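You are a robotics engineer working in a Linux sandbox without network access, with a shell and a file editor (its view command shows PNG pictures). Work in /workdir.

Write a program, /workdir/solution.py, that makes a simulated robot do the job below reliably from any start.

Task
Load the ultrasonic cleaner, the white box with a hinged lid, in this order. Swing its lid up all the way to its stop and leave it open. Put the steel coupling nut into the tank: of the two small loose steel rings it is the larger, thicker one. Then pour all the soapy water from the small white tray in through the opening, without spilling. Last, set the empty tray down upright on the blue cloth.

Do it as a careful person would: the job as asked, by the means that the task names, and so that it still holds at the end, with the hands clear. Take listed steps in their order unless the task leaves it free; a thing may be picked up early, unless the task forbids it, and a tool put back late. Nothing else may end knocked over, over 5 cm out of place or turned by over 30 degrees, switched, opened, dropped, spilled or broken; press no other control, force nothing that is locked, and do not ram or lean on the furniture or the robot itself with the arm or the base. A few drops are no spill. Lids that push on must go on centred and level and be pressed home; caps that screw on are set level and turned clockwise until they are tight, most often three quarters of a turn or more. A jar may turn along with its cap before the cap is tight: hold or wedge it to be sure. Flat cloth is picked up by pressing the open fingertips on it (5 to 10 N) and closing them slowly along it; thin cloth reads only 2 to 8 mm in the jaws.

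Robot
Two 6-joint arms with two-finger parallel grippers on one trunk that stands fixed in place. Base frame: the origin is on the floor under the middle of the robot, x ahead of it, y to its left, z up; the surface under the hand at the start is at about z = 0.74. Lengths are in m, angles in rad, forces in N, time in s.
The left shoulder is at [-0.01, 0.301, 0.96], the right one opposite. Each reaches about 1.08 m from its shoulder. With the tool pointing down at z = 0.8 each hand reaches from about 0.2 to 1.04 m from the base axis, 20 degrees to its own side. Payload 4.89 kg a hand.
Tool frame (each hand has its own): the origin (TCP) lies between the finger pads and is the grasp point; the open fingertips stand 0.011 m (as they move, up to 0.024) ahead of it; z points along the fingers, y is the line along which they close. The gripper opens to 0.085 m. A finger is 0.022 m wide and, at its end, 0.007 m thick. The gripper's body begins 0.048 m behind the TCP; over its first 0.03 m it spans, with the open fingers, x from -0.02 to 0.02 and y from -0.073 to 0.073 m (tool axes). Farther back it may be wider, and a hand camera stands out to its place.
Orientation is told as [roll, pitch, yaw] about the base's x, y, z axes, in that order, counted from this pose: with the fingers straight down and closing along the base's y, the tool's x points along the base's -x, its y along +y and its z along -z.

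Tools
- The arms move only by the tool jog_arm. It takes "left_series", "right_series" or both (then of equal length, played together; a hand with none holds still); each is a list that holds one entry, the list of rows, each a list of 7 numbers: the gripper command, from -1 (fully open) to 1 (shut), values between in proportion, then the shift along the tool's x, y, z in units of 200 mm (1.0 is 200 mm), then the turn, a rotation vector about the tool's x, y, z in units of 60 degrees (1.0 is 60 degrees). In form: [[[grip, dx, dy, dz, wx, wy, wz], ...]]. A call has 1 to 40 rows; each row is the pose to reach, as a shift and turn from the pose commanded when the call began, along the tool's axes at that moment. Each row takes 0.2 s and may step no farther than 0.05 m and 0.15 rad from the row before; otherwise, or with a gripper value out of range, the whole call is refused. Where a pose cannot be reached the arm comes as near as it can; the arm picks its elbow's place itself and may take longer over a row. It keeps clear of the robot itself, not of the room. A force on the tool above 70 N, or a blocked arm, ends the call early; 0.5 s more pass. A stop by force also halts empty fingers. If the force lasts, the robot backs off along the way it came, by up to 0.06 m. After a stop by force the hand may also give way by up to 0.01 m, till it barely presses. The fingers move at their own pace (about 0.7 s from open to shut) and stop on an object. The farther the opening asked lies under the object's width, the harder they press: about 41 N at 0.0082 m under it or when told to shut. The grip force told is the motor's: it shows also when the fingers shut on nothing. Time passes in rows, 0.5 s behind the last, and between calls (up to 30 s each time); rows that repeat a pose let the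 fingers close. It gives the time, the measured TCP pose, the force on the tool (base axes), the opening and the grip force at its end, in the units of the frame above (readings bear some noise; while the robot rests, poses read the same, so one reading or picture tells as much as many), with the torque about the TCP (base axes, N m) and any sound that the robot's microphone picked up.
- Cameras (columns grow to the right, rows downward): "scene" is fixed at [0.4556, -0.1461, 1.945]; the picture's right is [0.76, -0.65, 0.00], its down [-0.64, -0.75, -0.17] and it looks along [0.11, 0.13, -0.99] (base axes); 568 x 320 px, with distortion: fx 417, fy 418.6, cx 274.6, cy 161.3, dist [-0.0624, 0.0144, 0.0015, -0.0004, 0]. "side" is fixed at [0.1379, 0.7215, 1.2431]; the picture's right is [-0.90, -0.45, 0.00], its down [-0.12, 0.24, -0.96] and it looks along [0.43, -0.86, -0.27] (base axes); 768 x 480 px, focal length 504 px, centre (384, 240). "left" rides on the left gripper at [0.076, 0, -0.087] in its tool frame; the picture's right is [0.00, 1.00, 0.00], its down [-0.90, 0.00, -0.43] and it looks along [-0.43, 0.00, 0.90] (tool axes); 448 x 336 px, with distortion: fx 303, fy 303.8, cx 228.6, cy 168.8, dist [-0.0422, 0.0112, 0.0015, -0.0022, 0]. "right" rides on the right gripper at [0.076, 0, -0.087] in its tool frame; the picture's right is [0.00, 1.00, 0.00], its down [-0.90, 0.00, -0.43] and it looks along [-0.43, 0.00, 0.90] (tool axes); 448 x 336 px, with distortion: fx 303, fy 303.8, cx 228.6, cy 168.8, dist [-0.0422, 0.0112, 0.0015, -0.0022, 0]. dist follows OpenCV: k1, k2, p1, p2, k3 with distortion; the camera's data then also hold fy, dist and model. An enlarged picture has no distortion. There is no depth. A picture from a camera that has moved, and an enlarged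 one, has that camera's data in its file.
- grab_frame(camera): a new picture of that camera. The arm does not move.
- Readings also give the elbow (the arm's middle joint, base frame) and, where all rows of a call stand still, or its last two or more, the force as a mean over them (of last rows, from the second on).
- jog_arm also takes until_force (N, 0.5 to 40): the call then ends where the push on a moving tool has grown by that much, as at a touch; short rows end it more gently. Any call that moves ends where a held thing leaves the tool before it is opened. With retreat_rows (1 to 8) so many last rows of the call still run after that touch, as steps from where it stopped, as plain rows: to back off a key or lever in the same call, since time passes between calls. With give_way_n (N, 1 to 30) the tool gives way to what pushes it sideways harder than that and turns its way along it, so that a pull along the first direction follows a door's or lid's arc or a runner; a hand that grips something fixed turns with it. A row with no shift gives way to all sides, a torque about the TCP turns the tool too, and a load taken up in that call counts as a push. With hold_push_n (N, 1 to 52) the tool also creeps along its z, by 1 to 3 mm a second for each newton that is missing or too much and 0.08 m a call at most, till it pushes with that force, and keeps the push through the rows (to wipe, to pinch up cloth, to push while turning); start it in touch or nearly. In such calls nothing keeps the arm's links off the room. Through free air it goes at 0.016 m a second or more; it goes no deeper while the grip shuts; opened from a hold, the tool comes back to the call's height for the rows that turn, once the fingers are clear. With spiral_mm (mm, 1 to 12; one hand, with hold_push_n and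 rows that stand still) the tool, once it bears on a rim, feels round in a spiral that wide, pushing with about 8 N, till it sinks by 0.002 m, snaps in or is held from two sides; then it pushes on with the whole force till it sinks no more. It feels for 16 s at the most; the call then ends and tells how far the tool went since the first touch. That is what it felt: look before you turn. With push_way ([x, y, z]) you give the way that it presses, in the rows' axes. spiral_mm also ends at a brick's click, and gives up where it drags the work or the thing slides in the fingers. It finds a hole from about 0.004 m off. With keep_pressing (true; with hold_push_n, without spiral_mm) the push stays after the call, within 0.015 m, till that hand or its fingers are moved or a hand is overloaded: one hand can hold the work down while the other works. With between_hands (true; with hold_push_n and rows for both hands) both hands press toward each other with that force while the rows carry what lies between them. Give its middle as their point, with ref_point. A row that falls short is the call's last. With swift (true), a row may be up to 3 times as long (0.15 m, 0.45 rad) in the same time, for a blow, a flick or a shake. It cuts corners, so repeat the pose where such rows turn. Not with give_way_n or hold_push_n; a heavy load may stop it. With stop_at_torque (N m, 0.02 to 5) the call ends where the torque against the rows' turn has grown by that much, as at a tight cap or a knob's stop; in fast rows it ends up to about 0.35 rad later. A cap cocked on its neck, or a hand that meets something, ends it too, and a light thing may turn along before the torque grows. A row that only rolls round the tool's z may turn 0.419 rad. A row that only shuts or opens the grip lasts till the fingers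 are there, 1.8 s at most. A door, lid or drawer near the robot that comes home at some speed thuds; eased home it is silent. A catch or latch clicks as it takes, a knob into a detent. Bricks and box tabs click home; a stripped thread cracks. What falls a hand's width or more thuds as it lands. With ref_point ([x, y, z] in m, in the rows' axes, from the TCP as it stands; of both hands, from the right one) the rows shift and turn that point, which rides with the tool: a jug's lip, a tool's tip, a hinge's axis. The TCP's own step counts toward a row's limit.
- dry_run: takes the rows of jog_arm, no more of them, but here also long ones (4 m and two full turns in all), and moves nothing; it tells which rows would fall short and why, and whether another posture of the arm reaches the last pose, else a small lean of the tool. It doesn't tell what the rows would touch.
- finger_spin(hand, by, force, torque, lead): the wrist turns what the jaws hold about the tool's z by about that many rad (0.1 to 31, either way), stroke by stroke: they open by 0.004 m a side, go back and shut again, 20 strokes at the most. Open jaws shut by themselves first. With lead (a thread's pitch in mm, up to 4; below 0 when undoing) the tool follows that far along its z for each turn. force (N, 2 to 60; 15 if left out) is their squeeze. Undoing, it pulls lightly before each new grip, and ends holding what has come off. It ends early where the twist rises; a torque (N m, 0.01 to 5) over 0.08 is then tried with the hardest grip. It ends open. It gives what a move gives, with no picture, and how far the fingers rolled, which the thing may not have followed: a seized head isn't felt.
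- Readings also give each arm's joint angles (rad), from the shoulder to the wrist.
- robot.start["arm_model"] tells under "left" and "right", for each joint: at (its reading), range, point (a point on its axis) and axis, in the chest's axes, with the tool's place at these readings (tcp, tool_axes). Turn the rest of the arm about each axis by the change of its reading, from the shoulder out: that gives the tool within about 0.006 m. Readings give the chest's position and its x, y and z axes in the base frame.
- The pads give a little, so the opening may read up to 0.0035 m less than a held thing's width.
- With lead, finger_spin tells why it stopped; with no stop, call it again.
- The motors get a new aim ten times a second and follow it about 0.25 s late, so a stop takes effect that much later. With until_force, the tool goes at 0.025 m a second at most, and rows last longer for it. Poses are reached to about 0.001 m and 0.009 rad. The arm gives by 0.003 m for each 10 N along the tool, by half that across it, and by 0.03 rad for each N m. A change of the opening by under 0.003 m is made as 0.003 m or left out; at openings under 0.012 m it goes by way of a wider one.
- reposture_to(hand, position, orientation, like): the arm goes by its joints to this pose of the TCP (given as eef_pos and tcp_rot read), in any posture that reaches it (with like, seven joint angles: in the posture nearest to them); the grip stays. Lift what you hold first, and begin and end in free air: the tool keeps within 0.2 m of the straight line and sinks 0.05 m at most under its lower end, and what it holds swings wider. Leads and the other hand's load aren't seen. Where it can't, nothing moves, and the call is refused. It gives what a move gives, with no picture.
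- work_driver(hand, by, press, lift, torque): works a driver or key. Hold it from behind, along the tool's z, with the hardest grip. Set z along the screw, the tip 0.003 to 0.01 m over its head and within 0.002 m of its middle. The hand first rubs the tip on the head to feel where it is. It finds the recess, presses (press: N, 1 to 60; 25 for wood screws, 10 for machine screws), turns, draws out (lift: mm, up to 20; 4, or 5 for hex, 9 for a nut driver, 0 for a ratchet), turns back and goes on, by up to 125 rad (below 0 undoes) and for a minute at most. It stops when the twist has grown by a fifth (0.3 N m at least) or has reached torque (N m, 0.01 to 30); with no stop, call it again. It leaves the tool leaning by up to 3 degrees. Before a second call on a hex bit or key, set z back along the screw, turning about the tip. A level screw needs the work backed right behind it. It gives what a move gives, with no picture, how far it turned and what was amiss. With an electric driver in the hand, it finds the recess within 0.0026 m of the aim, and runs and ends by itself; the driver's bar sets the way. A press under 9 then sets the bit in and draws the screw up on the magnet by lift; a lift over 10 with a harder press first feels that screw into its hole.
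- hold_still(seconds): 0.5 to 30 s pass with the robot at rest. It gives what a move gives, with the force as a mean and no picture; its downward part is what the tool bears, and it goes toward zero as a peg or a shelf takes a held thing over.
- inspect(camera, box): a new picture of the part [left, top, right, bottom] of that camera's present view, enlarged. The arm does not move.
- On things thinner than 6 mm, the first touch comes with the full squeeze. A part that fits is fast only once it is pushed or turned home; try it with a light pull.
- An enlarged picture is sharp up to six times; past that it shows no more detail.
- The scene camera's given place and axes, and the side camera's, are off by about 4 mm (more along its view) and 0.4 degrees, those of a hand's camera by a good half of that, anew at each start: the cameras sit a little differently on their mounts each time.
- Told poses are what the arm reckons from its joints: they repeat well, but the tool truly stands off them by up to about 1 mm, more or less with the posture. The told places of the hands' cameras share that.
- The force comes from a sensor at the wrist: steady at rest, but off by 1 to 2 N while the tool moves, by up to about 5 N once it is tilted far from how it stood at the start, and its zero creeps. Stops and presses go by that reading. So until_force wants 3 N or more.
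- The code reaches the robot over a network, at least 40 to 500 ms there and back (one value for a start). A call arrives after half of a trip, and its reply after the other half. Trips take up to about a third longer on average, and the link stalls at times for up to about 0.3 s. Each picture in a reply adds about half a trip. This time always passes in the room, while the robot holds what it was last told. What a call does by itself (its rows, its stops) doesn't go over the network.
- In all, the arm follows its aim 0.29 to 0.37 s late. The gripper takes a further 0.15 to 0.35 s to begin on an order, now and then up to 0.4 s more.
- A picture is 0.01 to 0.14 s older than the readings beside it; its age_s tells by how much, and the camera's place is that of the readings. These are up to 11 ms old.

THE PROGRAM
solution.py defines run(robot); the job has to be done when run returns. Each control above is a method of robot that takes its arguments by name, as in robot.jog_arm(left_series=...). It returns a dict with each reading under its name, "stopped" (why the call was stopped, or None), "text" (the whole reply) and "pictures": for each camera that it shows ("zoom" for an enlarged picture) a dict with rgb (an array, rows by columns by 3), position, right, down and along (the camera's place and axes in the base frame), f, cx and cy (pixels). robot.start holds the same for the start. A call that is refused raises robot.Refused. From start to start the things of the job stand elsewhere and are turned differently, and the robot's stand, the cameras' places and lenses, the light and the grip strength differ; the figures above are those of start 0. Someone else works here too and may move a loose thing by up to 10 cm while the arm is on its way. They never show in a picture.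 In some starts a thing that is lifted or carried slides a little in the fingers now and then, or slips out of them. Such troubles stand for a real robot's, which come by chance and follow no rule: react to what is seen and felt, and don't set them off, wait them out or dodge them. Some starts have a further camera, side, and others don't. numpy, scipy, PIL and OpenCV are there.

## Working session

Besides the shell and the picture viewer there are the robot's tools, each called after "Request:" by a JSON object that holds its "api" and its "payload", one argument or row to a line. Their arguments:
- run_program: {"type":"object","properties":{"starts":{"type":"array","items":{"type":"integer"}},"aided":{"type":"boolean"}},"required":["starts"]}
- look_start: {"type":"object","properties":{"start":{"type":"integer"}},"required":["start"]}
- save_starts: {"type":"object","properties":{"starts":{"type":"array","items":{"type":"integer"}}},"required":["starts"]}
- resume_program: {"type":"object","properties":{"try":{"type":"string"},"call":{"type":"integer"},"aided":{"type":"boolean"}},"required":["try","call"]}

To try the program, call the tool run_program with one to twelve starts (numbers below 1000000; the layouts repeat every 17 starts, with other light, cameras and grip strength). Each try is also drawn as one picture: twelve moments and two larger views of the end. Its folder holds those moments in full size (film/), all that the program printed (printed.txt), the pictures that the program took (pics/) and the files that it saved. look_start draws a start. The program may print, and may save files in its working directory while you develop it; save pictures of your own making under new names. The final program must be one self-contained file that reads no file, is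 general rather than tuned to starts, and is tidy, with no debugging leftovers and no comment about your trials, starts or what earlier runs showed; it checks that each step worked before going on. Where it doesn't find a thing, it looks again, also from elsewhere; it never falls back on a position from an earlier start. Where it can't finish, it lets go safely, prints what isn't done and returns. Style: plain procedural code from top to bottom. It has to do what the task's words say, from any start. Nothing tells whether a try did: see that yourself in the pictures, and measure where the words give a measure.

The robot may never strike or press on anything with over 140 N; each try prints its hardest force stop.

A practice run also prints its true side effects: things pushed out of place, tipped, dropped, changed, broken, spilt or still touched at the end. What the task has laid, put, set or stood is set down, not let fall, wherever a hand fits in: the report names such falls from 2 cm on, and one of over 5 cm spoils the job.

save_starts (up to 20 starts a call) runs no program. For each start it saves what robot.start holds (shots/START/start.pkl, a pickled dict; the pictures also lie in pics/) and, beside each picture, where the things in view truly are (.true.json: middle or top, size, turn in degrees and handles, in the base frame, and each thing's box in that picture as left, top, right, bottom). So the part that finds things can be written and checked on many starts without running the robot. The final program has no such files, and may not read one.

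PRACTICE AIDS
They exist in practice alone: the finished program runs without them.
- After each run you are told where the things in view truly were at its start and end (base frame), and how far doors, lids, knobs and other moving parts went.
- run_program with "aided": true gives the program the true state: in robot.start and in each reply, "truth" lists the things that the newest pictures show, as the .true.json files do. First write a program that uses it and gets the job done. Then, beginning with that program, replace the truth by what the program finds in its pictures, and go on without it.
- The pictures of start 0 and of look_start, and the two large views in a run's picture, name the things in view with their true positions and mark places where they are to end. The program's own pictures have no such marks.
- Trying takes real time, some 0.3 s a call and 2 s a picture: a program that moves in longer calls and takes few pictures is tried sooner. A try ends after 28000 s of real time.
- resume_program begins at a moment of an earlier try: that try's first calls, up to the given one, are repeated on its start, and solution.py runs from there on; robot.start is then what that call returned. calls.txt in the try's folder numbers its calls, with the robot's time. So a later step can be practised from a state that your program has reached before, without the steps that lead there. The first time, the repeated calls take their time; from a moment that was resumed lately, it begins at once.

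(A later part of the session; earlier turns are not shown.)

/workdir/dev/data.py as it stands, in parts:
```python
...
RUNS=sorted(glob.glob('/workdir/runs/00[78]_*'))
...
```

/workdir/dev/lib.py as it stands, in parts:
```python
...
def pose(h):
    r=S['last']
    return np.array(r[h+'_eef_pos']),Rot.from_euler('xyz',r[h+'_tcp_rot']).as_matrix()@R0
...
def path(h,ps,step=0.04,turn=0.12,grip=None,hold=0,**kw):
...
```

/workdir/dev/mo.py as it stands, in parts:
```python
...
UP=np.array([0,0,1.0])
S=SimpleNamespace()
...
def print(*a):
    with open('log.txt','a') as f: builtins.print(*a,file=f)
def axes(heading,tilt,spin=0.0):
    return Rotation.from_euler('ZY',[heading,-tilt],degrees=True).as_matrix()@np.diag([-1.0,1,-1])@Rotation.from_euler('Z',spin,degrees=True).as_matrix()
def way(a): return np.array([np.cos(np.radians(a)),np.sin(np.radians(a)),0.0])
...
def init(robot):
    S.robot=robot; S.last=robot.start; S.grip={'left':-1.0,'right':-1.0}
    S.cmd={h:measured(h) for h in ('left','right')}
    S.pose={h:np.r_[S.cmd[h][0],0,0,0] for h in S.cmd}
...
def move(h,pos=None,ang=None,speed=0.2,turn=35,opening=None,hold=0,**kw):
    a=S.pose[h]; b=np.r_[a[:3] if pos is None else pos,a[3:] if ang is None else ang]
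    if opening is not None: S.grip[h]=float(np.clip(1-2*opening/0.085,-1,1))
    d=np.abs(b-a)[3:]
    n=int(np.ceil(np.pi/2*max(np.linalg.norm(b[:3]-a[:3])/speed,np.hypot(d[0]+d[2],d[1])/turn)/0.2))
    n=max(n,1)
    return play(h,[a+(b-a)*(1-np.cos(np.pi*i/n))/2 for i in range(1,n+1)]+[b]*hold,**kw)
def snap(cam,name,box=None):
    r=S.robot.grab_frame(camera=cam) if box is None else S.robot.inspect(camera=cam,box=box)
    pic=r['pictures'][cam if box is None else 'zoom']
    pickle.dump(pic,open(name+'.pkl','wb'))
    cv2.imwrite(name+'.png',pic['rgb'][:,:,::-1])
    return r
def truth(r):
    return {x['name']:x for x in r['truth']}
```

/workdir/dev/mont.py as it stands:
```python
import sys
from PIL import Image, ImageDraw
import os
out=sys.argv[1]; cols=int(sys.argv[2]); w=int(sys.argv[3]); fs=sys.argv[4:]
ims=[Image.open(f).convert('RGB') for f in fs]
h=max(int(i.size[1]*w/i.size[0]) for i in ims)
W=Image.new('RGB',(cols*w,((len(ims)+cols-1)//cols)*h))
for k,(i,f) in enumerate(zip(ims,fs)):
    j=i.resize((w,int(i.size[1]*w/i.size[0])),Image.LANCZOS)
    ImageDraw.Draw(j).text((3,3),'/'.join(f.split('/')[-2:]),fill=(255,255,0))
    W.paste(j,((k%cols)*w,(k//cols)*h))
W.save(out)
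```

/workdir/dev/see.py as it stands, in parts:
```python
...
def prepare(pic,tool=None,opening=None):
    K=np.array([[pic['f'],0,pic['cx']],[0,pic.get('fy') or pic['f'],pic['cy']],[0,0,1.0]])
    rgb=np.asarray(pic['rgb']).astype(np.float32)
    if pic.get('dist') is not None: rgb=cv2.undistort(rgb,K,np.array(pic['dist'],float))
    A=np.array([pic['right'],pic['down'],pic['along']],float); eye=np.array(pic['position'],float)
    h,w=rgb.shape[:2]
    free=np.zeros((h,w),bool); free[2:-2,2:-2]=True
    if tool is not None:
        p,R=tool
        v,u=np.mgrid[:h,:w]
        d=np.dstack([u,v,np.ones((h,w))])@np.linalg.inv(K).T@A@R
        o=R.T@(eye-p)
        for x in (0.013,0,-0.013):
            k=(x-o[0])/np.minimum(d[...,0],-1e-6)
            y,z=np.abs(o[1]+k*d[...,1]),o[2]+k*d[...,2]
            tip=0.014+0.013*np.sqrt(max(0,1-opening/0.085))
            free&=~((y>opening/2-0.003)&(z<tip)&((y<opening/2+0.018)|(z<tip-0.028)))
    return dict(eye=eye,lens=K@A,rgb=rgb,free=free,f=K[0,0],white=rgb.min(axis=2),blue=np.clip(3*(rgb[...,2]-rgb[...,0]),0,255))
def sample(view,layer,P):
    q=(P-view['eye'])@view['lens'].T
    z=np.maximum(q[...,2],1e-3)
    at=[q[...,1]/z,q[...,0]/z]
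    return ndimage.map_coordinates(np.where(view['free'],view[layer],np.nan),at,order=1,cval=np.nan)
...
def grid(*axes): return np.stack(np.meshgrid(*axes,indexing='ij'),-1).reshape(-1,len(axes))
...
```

View /tmp/m.png

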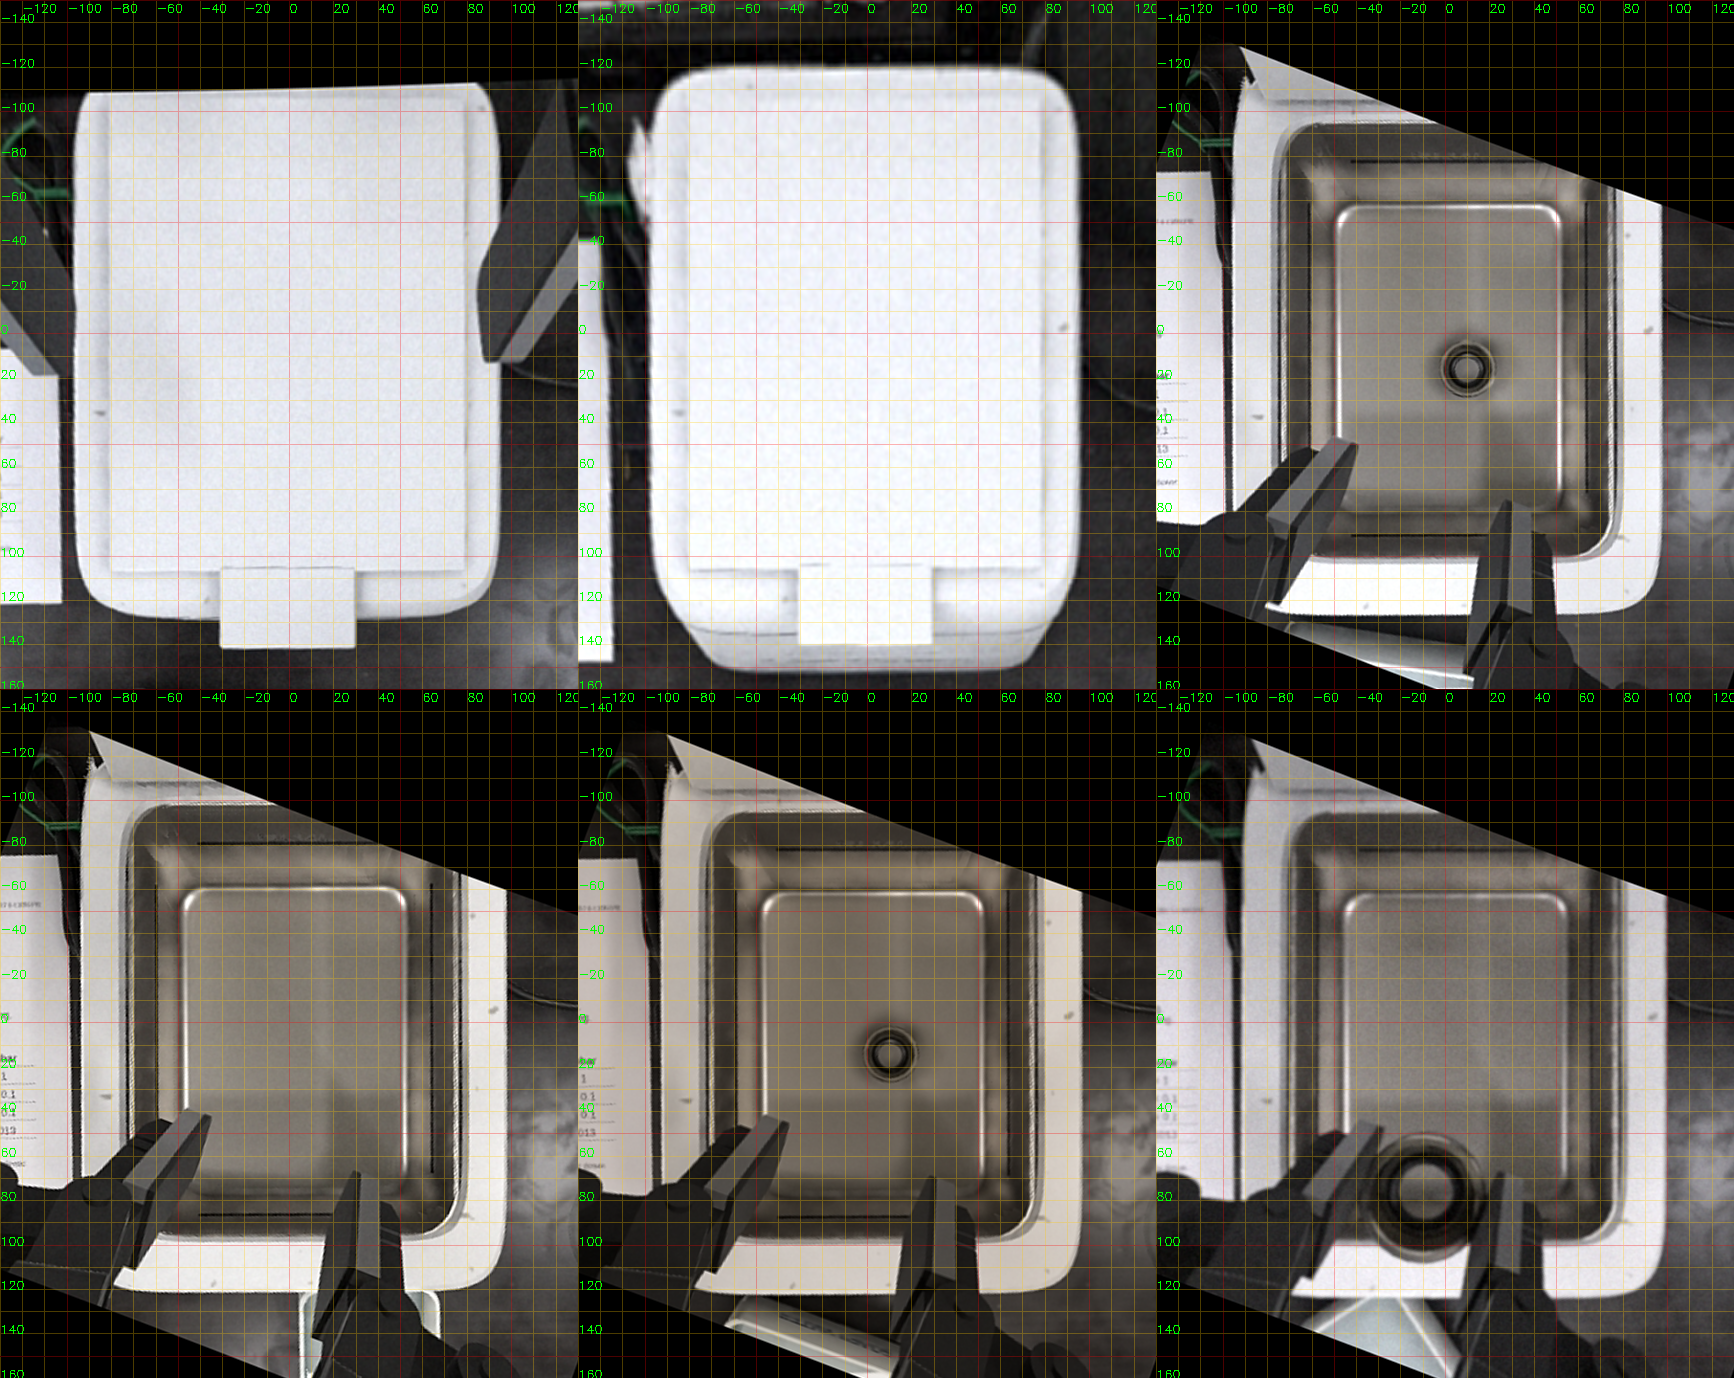

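```bash
cd /workdir; cat > dev/e7.py <<'E'
import json
LOG={}
def shot(cam,name,box=None):
    T=truth(snap(cam,name,box)); S.T.update(T)
    LOG[name]=dict(T=T,pose=S.pose[cam].tolist(),t=S.last['time_s'],opening=S.last[cam+'_opening'])
    json.dump(LOG,open('log.json','w'))
    print('SHOT',name,T.get('coupling nut'))
def pos(n): return np.array(S.T[n]['centre'])
def aim(h,P,dist,A,**kw):
    R=axes(*A); move(h,P-R@(dist*np.array([-0.251,0,0.968])+[0.076,0,-0.087]),A,**kw)
def run(robot):
    np.set_printoptions(suppress=True)
    init(robot); S.T=truth(robot.start)
    c=np.r_[pos('ultrasonic cleaner')[:2],0.865]
    for k,(d,t,dx) in enumerate([(0.33,-8,-0.06),(0.36,-8,-0.05),(0.30,-12,-0.09)]):
        aim('right',c+[dx,0,0],d,(-1.5,t,0)); shot('right','c%d'%k)
    move('right',[0.45,-0.4,1.15],(0,0,0))
    A=(-5,25,180); z=axes(*A)[:,2]
    move('left',[0.7,0.1,1.1],A,turn=42)
    for k in range(6):
        if 'coupling nut' not in S.T: break
        nut=pos('coupling nut')
        aim('left',nut+[-0.03,0.02,0],0.42,A,opening=0.085); shot('left','far%d'%k); shot('left','fz%d'%k,[114,30,338,198])
        nut=pos('coupling nut')
        g=np.r_[nut[:2],nut[2]+0.0205]-0.004*way(A[0])
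        move('left',g-0.13*z,A); shot('left','mid%d'%k); shot('left','mz%d'%k,[114,50,338,218])
        move('left',g-0.04*z,A,opening=0.052); shot('left','near%d'%k)
        if k==5 or nut[2]>0.76 or nut[2]<0.73: break
        move('left',g,A,speed=0.04); move('left',opening=0.0); shot('left','held%d'%k)
        move('left',g-0.16*z,A,speed=0.15)
        if k==0: move('left',g+[0.045,0.0,0.004],A,speed=0.1)
        elif k==1: move('left',np.r_[c[:2],0.79]+[-0.22,0.50,0],A)
        else:
            move('left',np.r_[c[:2],0.95]+[-0.22,0.5,0],A)
            move('left',np.r_[c[:2],0.90]+[-0.22,0.5,0],(-5,[70,55,75][k-2],180))
        move('left',opening=0.06); robot.hold_still(seconds=2)
        move('left',S.pose['left'][:3]+0.08*UP)
        move('left',np.r_[S.pose['left'][:2],1.1],A); shot('left','drop%d'%k)
E
cat dev/mo.py dev/e7.py > solution.py
```

```text
(no output)
```

Request:
{"api": "run_program", "payload": {
  "starts": [17,20,23],
  "aided": true
}}

```text
start 17: the program ran to its end; ended at 158 s after 109 calls; force stops 0; side effects: cleaner lid was not taken as far as it goes; picture: runs/009_start17/film.png
truly, at the start (base frame, m): ultrasonic cleaner lid middle [0.762, -0.196, 0.867], turned to -0.0 degrees (shut 0.0, open 100.0); coupling nut middle [0.898, 0.043, 0.748], turned -90.0 degrees; ultrasonic cleaner middle [0.771, -0.194, 0.802], turned -91.0 degrees; soapy water tray middle [0.554, -0.184, 0.761], turned 5.0 degrees; wiping cloth middle [0.417, 0.098, 0.741], its own corners [[0.294, 0.224, 0.741], [0.29, -0.015, 0.741], [0.531, -0.022, 0.741], [0.536, 0.217, 0.741]], 100% lying open
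truly, at the end (base frame, m): 
truly, parts that move: ultrasonic cleaner lid turns from 0 (shut) to 100 (open) degrees: -0 at the start, -0 to -0 on the way, -0 at the end; lower rod holder bolt turns from 0 (shut) to 360 (open) degrees: 0 at the start, 0 to 0 on the way, 0 at the end; lower rod holder slides from 0 (shut) to 170 (open) mm: 0 at the start, 0 to 0 on the way, 0 at the end; ultrasonic cleaner start key slides from 0 (shut) to 2 (open) mm: -0 at the start, -0 to -0 on the way, -0 at the end; upper rod holder bolt turns from 0 (shut) to 360 (open) degrees: 0 at the start, 0 to 0 on the way, 0 at the end; spare valve knob turns from 0 (shut) to 180 (open) degrees: -0 at the start, -0 to -0 on the way, -0 at the end; furnace lab jack knob turns from 0 (shut) to 5040 (open) degrees: -0 at the start, -0 to -0 on the way, -0 at the end

start 20: the program ran to its end; ended at 177 s after 109 calls; force stops 0; side effects: cleaner lid was not taken as far as it goes; picture: runs/009_start20/film.png
truly, at the start (base frame, m): ultrasonic cleaner lid middle [0.812, -0.196, 0.867], turned to -0.0 degrees (shut 0.0, open 100.0); coupling nut middle [0.948, 0.042, 0.748], turned -90.0 degrees; ultrasonic cleaner middle [0.821, -0.194, 0.802], turned -92.0 degrees; soapy water tray middle [0.591, -0.139, 0.761], turned -100.0 degrees; wiping cloth middle [0.467, 0.098, 0.741], its own corners [[0.345, 0.224, 0.741], [0.34, -0.015, 0.741], [0.581, -0.022, 0.741], [0.586, 0.217, 0.741]], 100% lying open
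truly, at the end (base frame, m): 
truly, parts that move: ultrasonic cleaner lid turns from 0 (shut) to 100 (open) degrees: -0 at the start, -0 to -0 on the way, -0 at the end; lower rod holder bolt turns from 0 (shut) to 360 (open) degrees: 0 at the start, 0 to 0 on the way, 0 at the end; lower rod holder slides from 0 (shut) to 170 (open) mm: 0 at the start, 0 to 0 on the way, 0 at the end; ultrasonic cleaner start key slides from 0 (shut) to 2 (open) mm: -0 at the start, -0 to -0 on the way, -0 at the end; upper rod holder bolt turns from 0 (shut) to 360 (open) degrees: 0 at the start, 0 to 0 on the way, 0 at the end; spare valve knob turns from 0 (shut) to 180 (open) degrees: -0 at the start, -0 to -0 on the way, 0 at the end; front organiser lid turns from 0 (shut) to 100 (open) degrees: -0 at the start, -0 to -0 on the way, -0 at the end; furnace lab jack knob turns from 0 (shut) to 5040 (open) degrees: -0 at the start, -0 to -0 on the way, -0 at the end

start 23: the program ran to its end; ended at 166 s after 109 calls; force stops 0; side effects: cleaner lid was not taken as far as it goes; picture: runs/009_start23/film.png
truly, at the start (base frame, m): ultrasonic cleaner lid middle [0.812, -0.146, 0.867], turned to -0.0 degrees (shut 0.0, open 100.0); coupling nut middle [0.948, 0.092, 0.748], turned -90.0 degrees; ultrasonic cleaner middle [0.821, -0.144, 0.802], turned -92.0 degrees; soapy water tray middle [0.598, -0.108, 0.761], turned 139.0 degrees; wiping cloth middle [0.467, 0.148, 0.741], its own corners [[0.345, 0.274, 0.741], [0.34, 0.035, 0.741], [0.581, 0.028, 0.741], [0.586, 0.267, 0.741]], 100% lying open
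truly, at the end (base frame, m): 
truly, parts that move: ultrasonic cleaner lid turns from 0 (shut) to 100 (open) degrees: -0 at the start, -0 to -0 on the way, -0 at the end; lower rod holder bolt turns from 0 (shut) to 360 (open) degrees: 0 at the start, 0 to 0 on the way, 0 at the end; lower rod holder slides from 0 (shut) to 170 (open) mm: 0 at the start, 0 to 0 on the way, 0 at the end; ultrasonic cleaner start key slides from 0 (shut) to 2 (open) mm: -0 at the start, -0 to -0 on the way, -0 at the end; spare valve knob turns from 0 (shut) to 180 (open) degrees: -0 at the start, -0 to -0 on the way, -0 at the end; furnace lab jack knob turns from 0 (shut) to 5040 (open) degrees: -0 at the start, -0 to -0 on the way, -0 at the end
```

```bash
cd /workdir; grep -h -E "SHOT far|SHORT|SHOT mid5" runs/009_*/log.txt | cut -c1-150; python dev/mont.py /tmp/m.png 6 320 runs/009_start{17,20,23}/mid{0,1,2,3,4,5}.png runs/009_start{17,20,23}/fz{0,1,2,3,4,5}.png
```

```text
SHOT far0 {'name': 'coupling nut', 'centre': [0.898, 0.043, 0.748], 'size': [0.034, 0.032, 0.015], 'yaw': -90.0, 'tilt': 180, 'foot_top_z': [0.74, 0.7
SHORT time_s: 42.7
SHOT far1 None
SHORT time_s: 59.5
SHOT far2 None
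SHORT time_s: 87.3
SHORT time_s: 88.5
SHOT far3 None
SHORT time_s: 114.8
SHORT time_s: 116.0
SHOT far4 None
SHORT time_s: 141.3
SHORT time_s: 142.7
SHOT far5 None
SHOT mid5 None
SHOT far0 {'name': 'coupling nut', 'centre': [0.948, 0.042, 0.748], 'size': [0.034, 0.032, 0.015], 'yaw': -90.0, 'tilt': 180, 'foot_top_z': [0.74, 0.7
SHORT time_s: 49.6
SHOT far1 None
SHORT time_s: 69.9
SHOT far2 None
SHORT time_s: 98.5
SHORT time_s: 99.9
SHOT far3 None
SHORT time_s: 128.1
SHORT time_s: 129.4
SHOT far4 None
SHORT time_s: 157.4
SHORT time_s: 158.7
SHOT far5 None
SHOT mid5 None
SHOT far0 {'name': 'coupling nut', 'centre': [0.948, 0.092, 0.748], 'size': [0.034, 0.032, 0.015], 'yaw': -90.0, 'tilt': 180, 'foot_top_z': [0.74, 0.7
SHORT time_s: 49.3
SHOT far1 None
SHORT time_s: 67.9
SHOT far2 None
SHORT time_s: 94.1
SHORT time_s: 95.3
SHOT far3 None
SHORT time_s: 121.2
SHORT time_s: 122.3
SHOT far4 None
SHORT time_s: 137.9
SHORT time_s: 148.0
SHORT time_s: 149.3
SHOT far5 None
SHOT mid5 None
```

View /tmp/m.png

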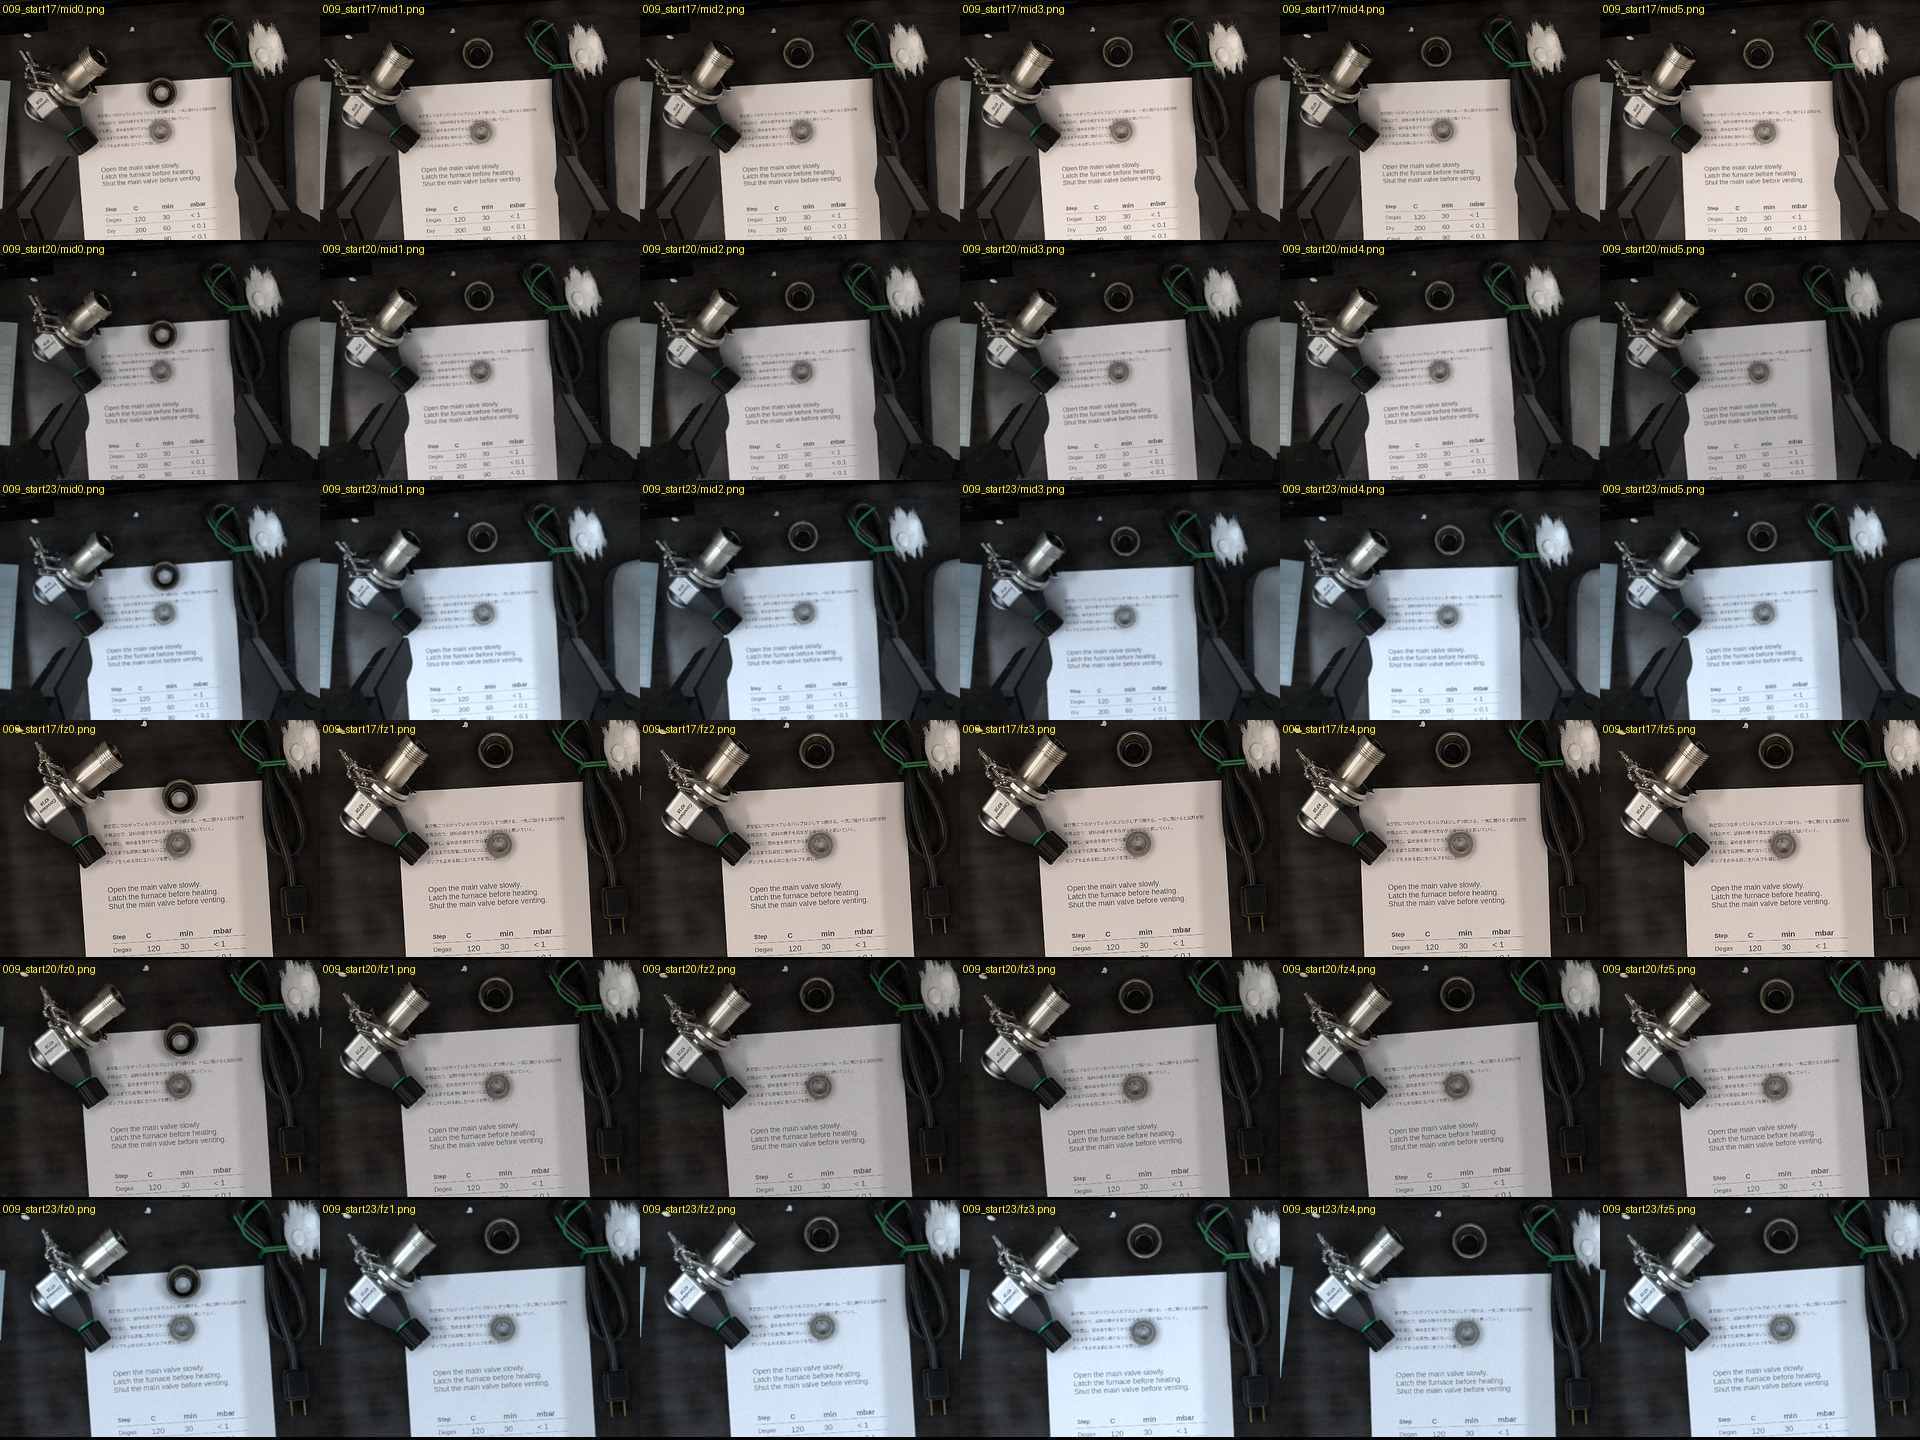

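```bash
cd /workdir; cat >> dev/see.py <<'E'
def circles(view,centre,top,span,radii=(0.016,),debug=None):
    res=0.0005
    k=np.arange(-span,span,res)
    P=grid(centre[0]+k,centre[1]+k,[top])
    grey=sample(view,'grey',P).reshape(len(k),len(k))
    hidden=np.isnan(grey)
    grey=np.log(np.nan_to_num(grey)+15)
    px=(view['eye'][2]-top)/view['f']/res
    sigma=max(1.0,0.6*px)
    gx,gy=[ndimage.gaussian_filter(grey,sigma,order=o)*sigma for o in ((1,0),(0,1))]
    edge=cv2.Canny((4000*gy).astype(np.int16),(4000*gx).astype(np.int16),80,160,L2gradient=True)>0
    edge&=~ndimage.binary_dilation(hidden,iterations=6)
    turn=np.arctan2(gy,gx)
    j=np.arange(-40,41)*res; r=np.hypot(j[:,None],j); a=np.arctan2(j,j[:,None])
    out=[]
    for rad in radii:
        band=np.exp(-0.5*((r-rad)/0.0008)**2)*res/(2*np.pi*rad)
        s=sum(cv2.filter2D(edge*f(m*turn),-1,band*f(m*a))/2 for f in (np.cos,np.sin) for m in (2,4))
        out.append(s)
    if debug is not None: debug.append((grey,edge))
    return k,out
E
sed -i "s/white=rgb.min(axis=2),/grey=rgb.mean(axis=2),white=rgb.min(axis=2),/" dev/see.py
cat > /tmp/t4.py <<'E'
import sys,time; sys.path.insert(0,'/workdir/dev')
from data import *
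R9=sorted(glob.glob('/workdir/runs/009*'))
ims=[]
for run,name in [(R9[0],'mid0'),(R9[1],'mid0'),(R9[2],'mid0'),(R9[0],'fz0'),(R9[2],'far0'),(R9[0],'mid1'),(R9[1],'mid1'),(R9[2],'mid1'),(R9[1],'fz1'),(R9[2],'far1')]:
    v,T=shot(run,name); _,T=shot(run,'mid0'); c=np.array(T['coupling nut']['centre'])
    D=[]; radii=np.arange(0.006,0.019,0.001)
    k,S=circles(v,c+[0,0,0],0.755,0.075,radii,D); g,e=D[0]
    S=np.array(S); s=S[10]+0.5*S[7]
    i,j=np.unravel_index(s.argmax(),s.shape); print(name,k[i].round(4),k[j].round(4),S[:,i,j].round(2))
    g=np.clip((g-np.log(15))/3*255,0,255).astype(np.uint8); im=np.dstack([g,g,g]); im2=im.copy(); im2[e]=(0,0,255)
    ims.append(np.vstack([im,im2]))
cv2.imwrite('/tmp/m.png',np.vstack([np.hstack(ims[:5]),np.hstack(ims[5:])]))
E
python /tmp/t4.py
```

```text
mid0 0.003 0.004 [0.48 0.52 0.8  0.98 0.9  0.67 0.75 0.89 0.75 0.79 0.91 0.65 0.48]
mid0 0.001 0.002 [0.53 0.58 0.95 1.05 0.77 0.76 0.81 0.85 0.78 0.62 0.95 0.75 0.19]
mid0 -0.0015 -0.001 [0.54 0.46 0.6  0.81 0.7  0.63 0.84 0.74 0.61 0.71 0.88 0.76 0.3 ]
fz0 0.003 0.004 [0.74 0.63 0.8  0.97 0.92 0.7  0.63 0.83 0.78 0.9  0.9  0.69 0.61]
far0 -0.0005 -0.003 [ 0.03 -0.   -0.01  0.09  0.3   0.44  0.51  0.5   0.4   0.51  0.45  0.15  0.03]
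mid1 0.0505 0.0045 [0.25 0.24 0.4  0.39 0.26 0.33 0.59 0.68 0.58 0.77 0.88 0.58 0.49]
mid1 0.0445 0.001 [0.5  0.53 0.58 0.63 0.59 0.45 0.44 0.97 0.81 0.35 0.83 1.   0.33]
mid1 0.0425 -0.0035 [0.16 0.25 0.25 0.3  0.43 0.41 0.58 0.76 0.61 0.56 0.64 0.63 0.59]
fz1 0.0445 0.0005 [0.53 0.54 0.59 0.54 0.53 0.49 0.42 0.87 0.94 0.5  0.87 1.01 0.34]
far1 0.0425 -0.0025 [0.11 0.11 0.09 0.05 0.   0.15 0.69 0.9  0.36 0.1  0.41 0.83 0.71]
```

View /tmp/m.png

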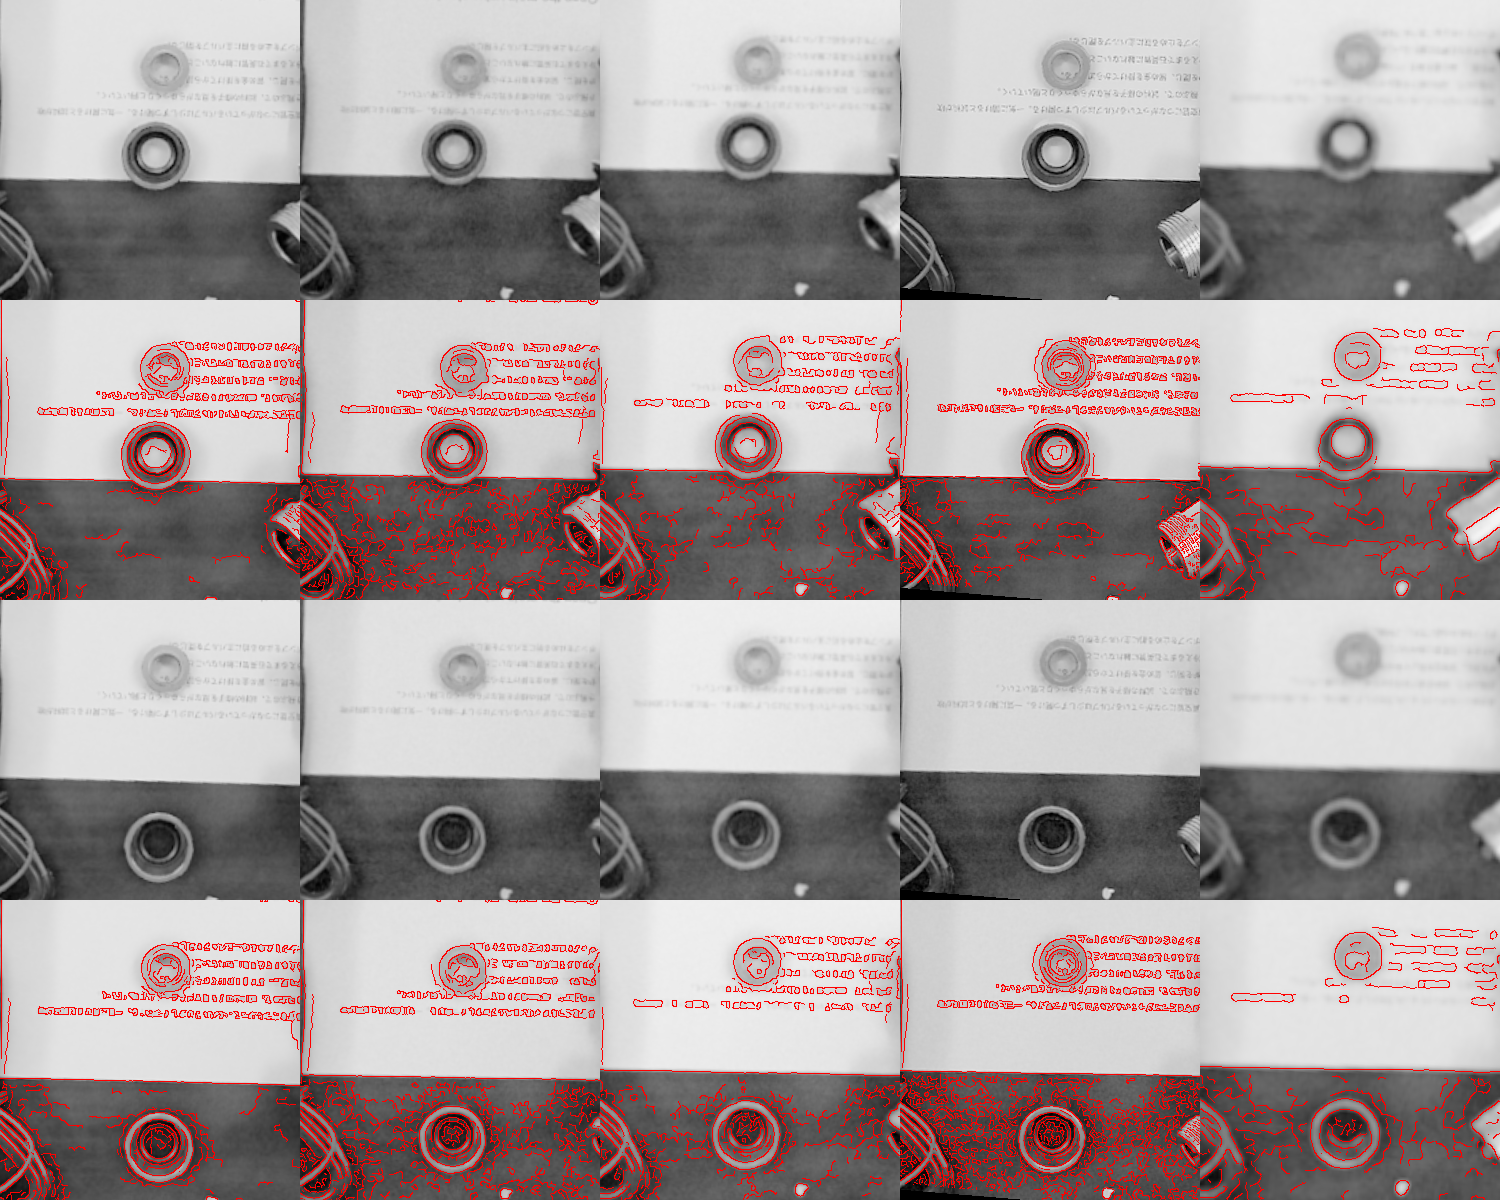

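```bash
cd /workdir; cat > /tmp/t5.py <<'E'
import sys,time; sys.path.insert(0,'/workdir/dev')
from data import *
R9=sorted(glob.glob('/workdir/runs/009*'))
def circ(view,centre,top,span,thr=80):
    res=0.0006
    k=np.arange(-span,span,res)
    grey=sample(view,'grey',grid(centre[0]+k,centre[1]+k,[top])).reshape(len(k),len(k))
    hidden=np.isnan(grey)
    grey=np.log(np.nan_to_num(grey)+15)
    sigma=max(1.0,0.5*(view['eye'][2]-top)/view['f']/res)
    gx,gy=[ndimage.gaussian_filter(grey,sigma,order=o)*sigma for o in ((1,0),(0,1))]
    edge=cv2.Canny((4000*gy).astype(np.int16),(4000*gx).astype(np.int16),thr,2*thr,L2gradient=True)>0
    edge&=~ndimage.binary_dilation(hidden,iterations=6)
    turn=np.arctan2(gy,gx)
    a=np.linspace(0,2*np.pi,36,endpoint=False)
    out=[]
    for rad in (0.0162,0.0131):
        tot=np.zeros(edge.shape,np.float32)
        for t in a:
            m=(edge&(np.abs(np.cos(turn-t))>0.94)).astype(np.float32)
            m=cv2.GaussianBlur(cv2.dilate(m,np.ones((3,3))),(0,0),0.8)
            tot+=np.roll(m,(-int(round(rad*np.cos(t)/res)),-int(round(rad*np.sin(t)/res))),(0,1))
        out.append(tot/len(a))
    return k,out
cases=[(r,n,op,0.755) for r in RUNS for n,op in (('n0',.085),('n1_0',.085),('n2_0',.052))]+[(r,'n10',.04,0.7965) for r in RUNS]+[(r,n+d,op,0.755) for r in R9 for d in '01' for n,op in (('far',.085),('fz',.085),('mid',.085),('mz',.085),('near',.052))]
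res={}
for run,name,op,z in cases:
    v,T=shot(run,name,op)
    if v is None: continue
    if '009' in run:
        _,T=shot(run,'mid0'); c=np.array(T['coupling nut']['centre'])+([0.046,0.001,0] if name[-1]=='1' else 0)
    elif 'coupling nut' in T and abs(T['coupling nut']['centre'][2]+0.007-z)<0.01: c=np.array(T['coupling nut']['centre'])
    else: continue
    t0=time.time()
    k,(so,si)=circ(v,c,z,0.2 if name[0]=='f' or name=='n0' else 0.12)
    s=0.7*so+0.3*si
    near=np.hypot(k[:,None],k)<0.008; far=np.hypot(k[:,None],k)>0.016
    i,j=np.unravel_index((s*near).argmax(),s.shape); I,J=np.unravel_index((s*far).argmax(),s.shape)
    res.setdefault(name,[]).append([k[i]*1000,k[j]*1000,s[i,j],so[i,j],s[I,J],so[I,J],k[I]*1000,k[J]*1000,time.time()-t0])
for n,E in res.items():
    E=np.array(E); print(n,len(E),'err',E[:,:2].mean(0).round(1),E[:,:2].std(0).round(1),'true min %.2f outer %.2f'%(E[:,2].min(),E[:,3].min()),'false max %.2f outer %.2f'%(E[:,4].max(),E[:,5].max()),E[E[:,4].argmax(),6:8].round(0),'t %.1f'%E[:,8].mean())
E
python /tmp/t5.py
```

```text
n0 14 err [2.8 1.1] [2.2 2.1] true min 0.48 outer 0.48 false max 0.51 outer 0.54 [ 63. -70.] t 0.4
n1_0 14 err [1.1 0.6] [1.9 1.8] true min 0.74 outer 0.72 false max 0.56 outer 0.62 [ 61. -71.] t 0.2
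n2_0 14 err [0.8 0.5] [2.1 1.9] true min 0.82 outer 0.83 false max 0.63 outer 0.70 [37. 82.] t 0.2
n10 13 err [0.4 0.6] [2.7 2.6] true min 0.52 outer 0.53 false max 0.33 outer 0.34 [88. 59.] t 0.2
far0 3 err [2.2 1.4] [2.1 0.7] true min 0.50 outer 0.42 false max 0.53 outer 0.55 [ 65. -70.] t 0.5
fz0 3 err [0.4 0.4] [2.4 1.7] true min 0.84 outer 0.80 false max 0.60 outer 0.60 [-106.  -97.] t 0.5
mid0 3 err [0.6 1.6] [2.  2.2] true min 0.85 outer 0.87 false max 0.59 outer 0.60 [ 65. -71.] t 0.2
mz0 3 err [0.4 0.8] [2.2 1.4] true min 0.89 outer 0.91 false max 0.67 outer 0.73 [41. 67.] t 0.2
near0 3 err [-0.2  1. ] [1.2 1.1] true min 0.86 outer 0.87 false max 0.62 outer 0.71 [38. 80.] t 0.2
far1 3 err [-0.6 -0.4] [3.  2.7] true min 0.57 outer 0.45 false max 0.52 outer 0.53 [ 19. -71.] t 0.5
fz1 3 err [-1. -1.] [3. 2.] true min 0.80 outer 0.74 false max 0.60 outer 0.60 [-151.  -99.] t 0.5
mid1 3 err [-0.4  0.2] [3.3 3.2] true min 0.75 outer 0.68 false max 0.56 outer 0.59 [ 16. -70.] t 0.2
mz1 3 err [-1.4 -0.4] [2.  2.5] true min 0.85 outer 0.85 false max 0.51 outer 0.56 [-83.   7.] t 0.2
near1 3 err [-1.8 -0.2] [1.5 2. ] true min 0.88 outer 0.86 false max 0.62 outer 0.70 [-3. 94.] t 0.2
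```

```bash
cd /workdir; python - <<'E'
s=open('/tmp/t5.py').read()
s=s.replace("""    return k,out
""","""    blur=lambda m: cv2.GaussianBlur(m,(0,0),2.0)
    power=blur(gx*gx+gy*gy)+1e-4
    c2,s2=blur(gx*gx-gy*gy)/power,blur(2*gx*gy)/power
    tot=0
    for t in a:
        m=np.clip(1-2*(1-(c2*np.cos(2*t)+s2*np.sin(2*t))),-1,1)
        tot=tot+np.roll(m,(-int(round(0.0147*np.cos(t)/res)),-int(round(0.0147*np.sin(t)/res))),(0,1))
    out.append(tot/len(a))
    return k,out
""").replace("k,(so,si)=","k,(so,si,co)=").replace("s=0.7*so+0.3*si","s=0.5*so+0.2*si+0.3*co; so=co")
open('/tmp/t6.py','w').write(s)
E
python /tmp/t6.py
```

```text
n0 14 err [2.3 1. ] [2.  2.1] true min 0.56 outer 0.74 false max 0.36 outer 0.71 [-46.   6.] t 0.5
n1_0 14 err [0.9 0.6] [1.9 1.8] true min 0.76 outer 0.83 false max 0.43 outer 0.59 [-38.   4.] t 0.2
n2_0 14 err [0.7 0.5] [2.1 1.9] true min 0.85 outer 0.82 false max 0.47 outer 0.10 [34. 76.] t 0.2
n10 13 err [0.1 0.2] [2.5 2.4] true min 0.60 outer 0.80 false max 0.20 outer 0.00 [103.  82.] t 0.2
far0 3 err [1.4 0.6] [3.  1.9] true min 0.56 outer 0.78 false max 0.38 outer 0.13 [ 65. -69.] t 0.5
fz0 3 err [0.4 0.4] [2.4 1.7] true min 0.85 outer 0.85 false max 0.45 outer 0.42 [-42.   9.] t 0.5
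mid0 3 err [0.4 0.8] [2.2 1.4] true min 0.85 outer 0.84 false max 0.46 outer 0.53 [-40.   7.] t 0.2
mz0 3 err [0.4 0.8] [2.2 1.4] true min 0.88 outer 0.82 false max 0.46 outer 0.48 [-44.   2.] t 0.2
near0 3 err [-0.4  1. ] [1.5 1.1] true min 0.86 outer 0.85 false max 0.43 outer 0.08 [34. 77.] t 0.2
far1 3 err [-0.6 -0.4] [3.  2.7] true min 0.66 outer 0.86 false max 0.37 outer 0.62 [ 19. -71.] t 0.5
fz1 3 err [-1.  -0.4] [3.  2.7] true min 0.83 outer 0.91 false max 0.48 outer 0.46 [-94.   3.] t 0.5
mid1 3 err [-0.4  0.2] [3.3 3.2] true min 0.79 outer 0.86 false max 0.42 outer 0.46 [-86.   7.] t 0.2
mz1 3 err [-1.4 -0.4] [2.  2.5] true min 0.87 outer 0.90 false max 0.45 outer 0.43 [-89.   3.] t 0.2
near1 3 err [-1.8 -0.2] [1.5 2. ] true min 0.88 outer 0.89 false max 0.43 outer 0.08 [ 19. -73.] t 0.2
```

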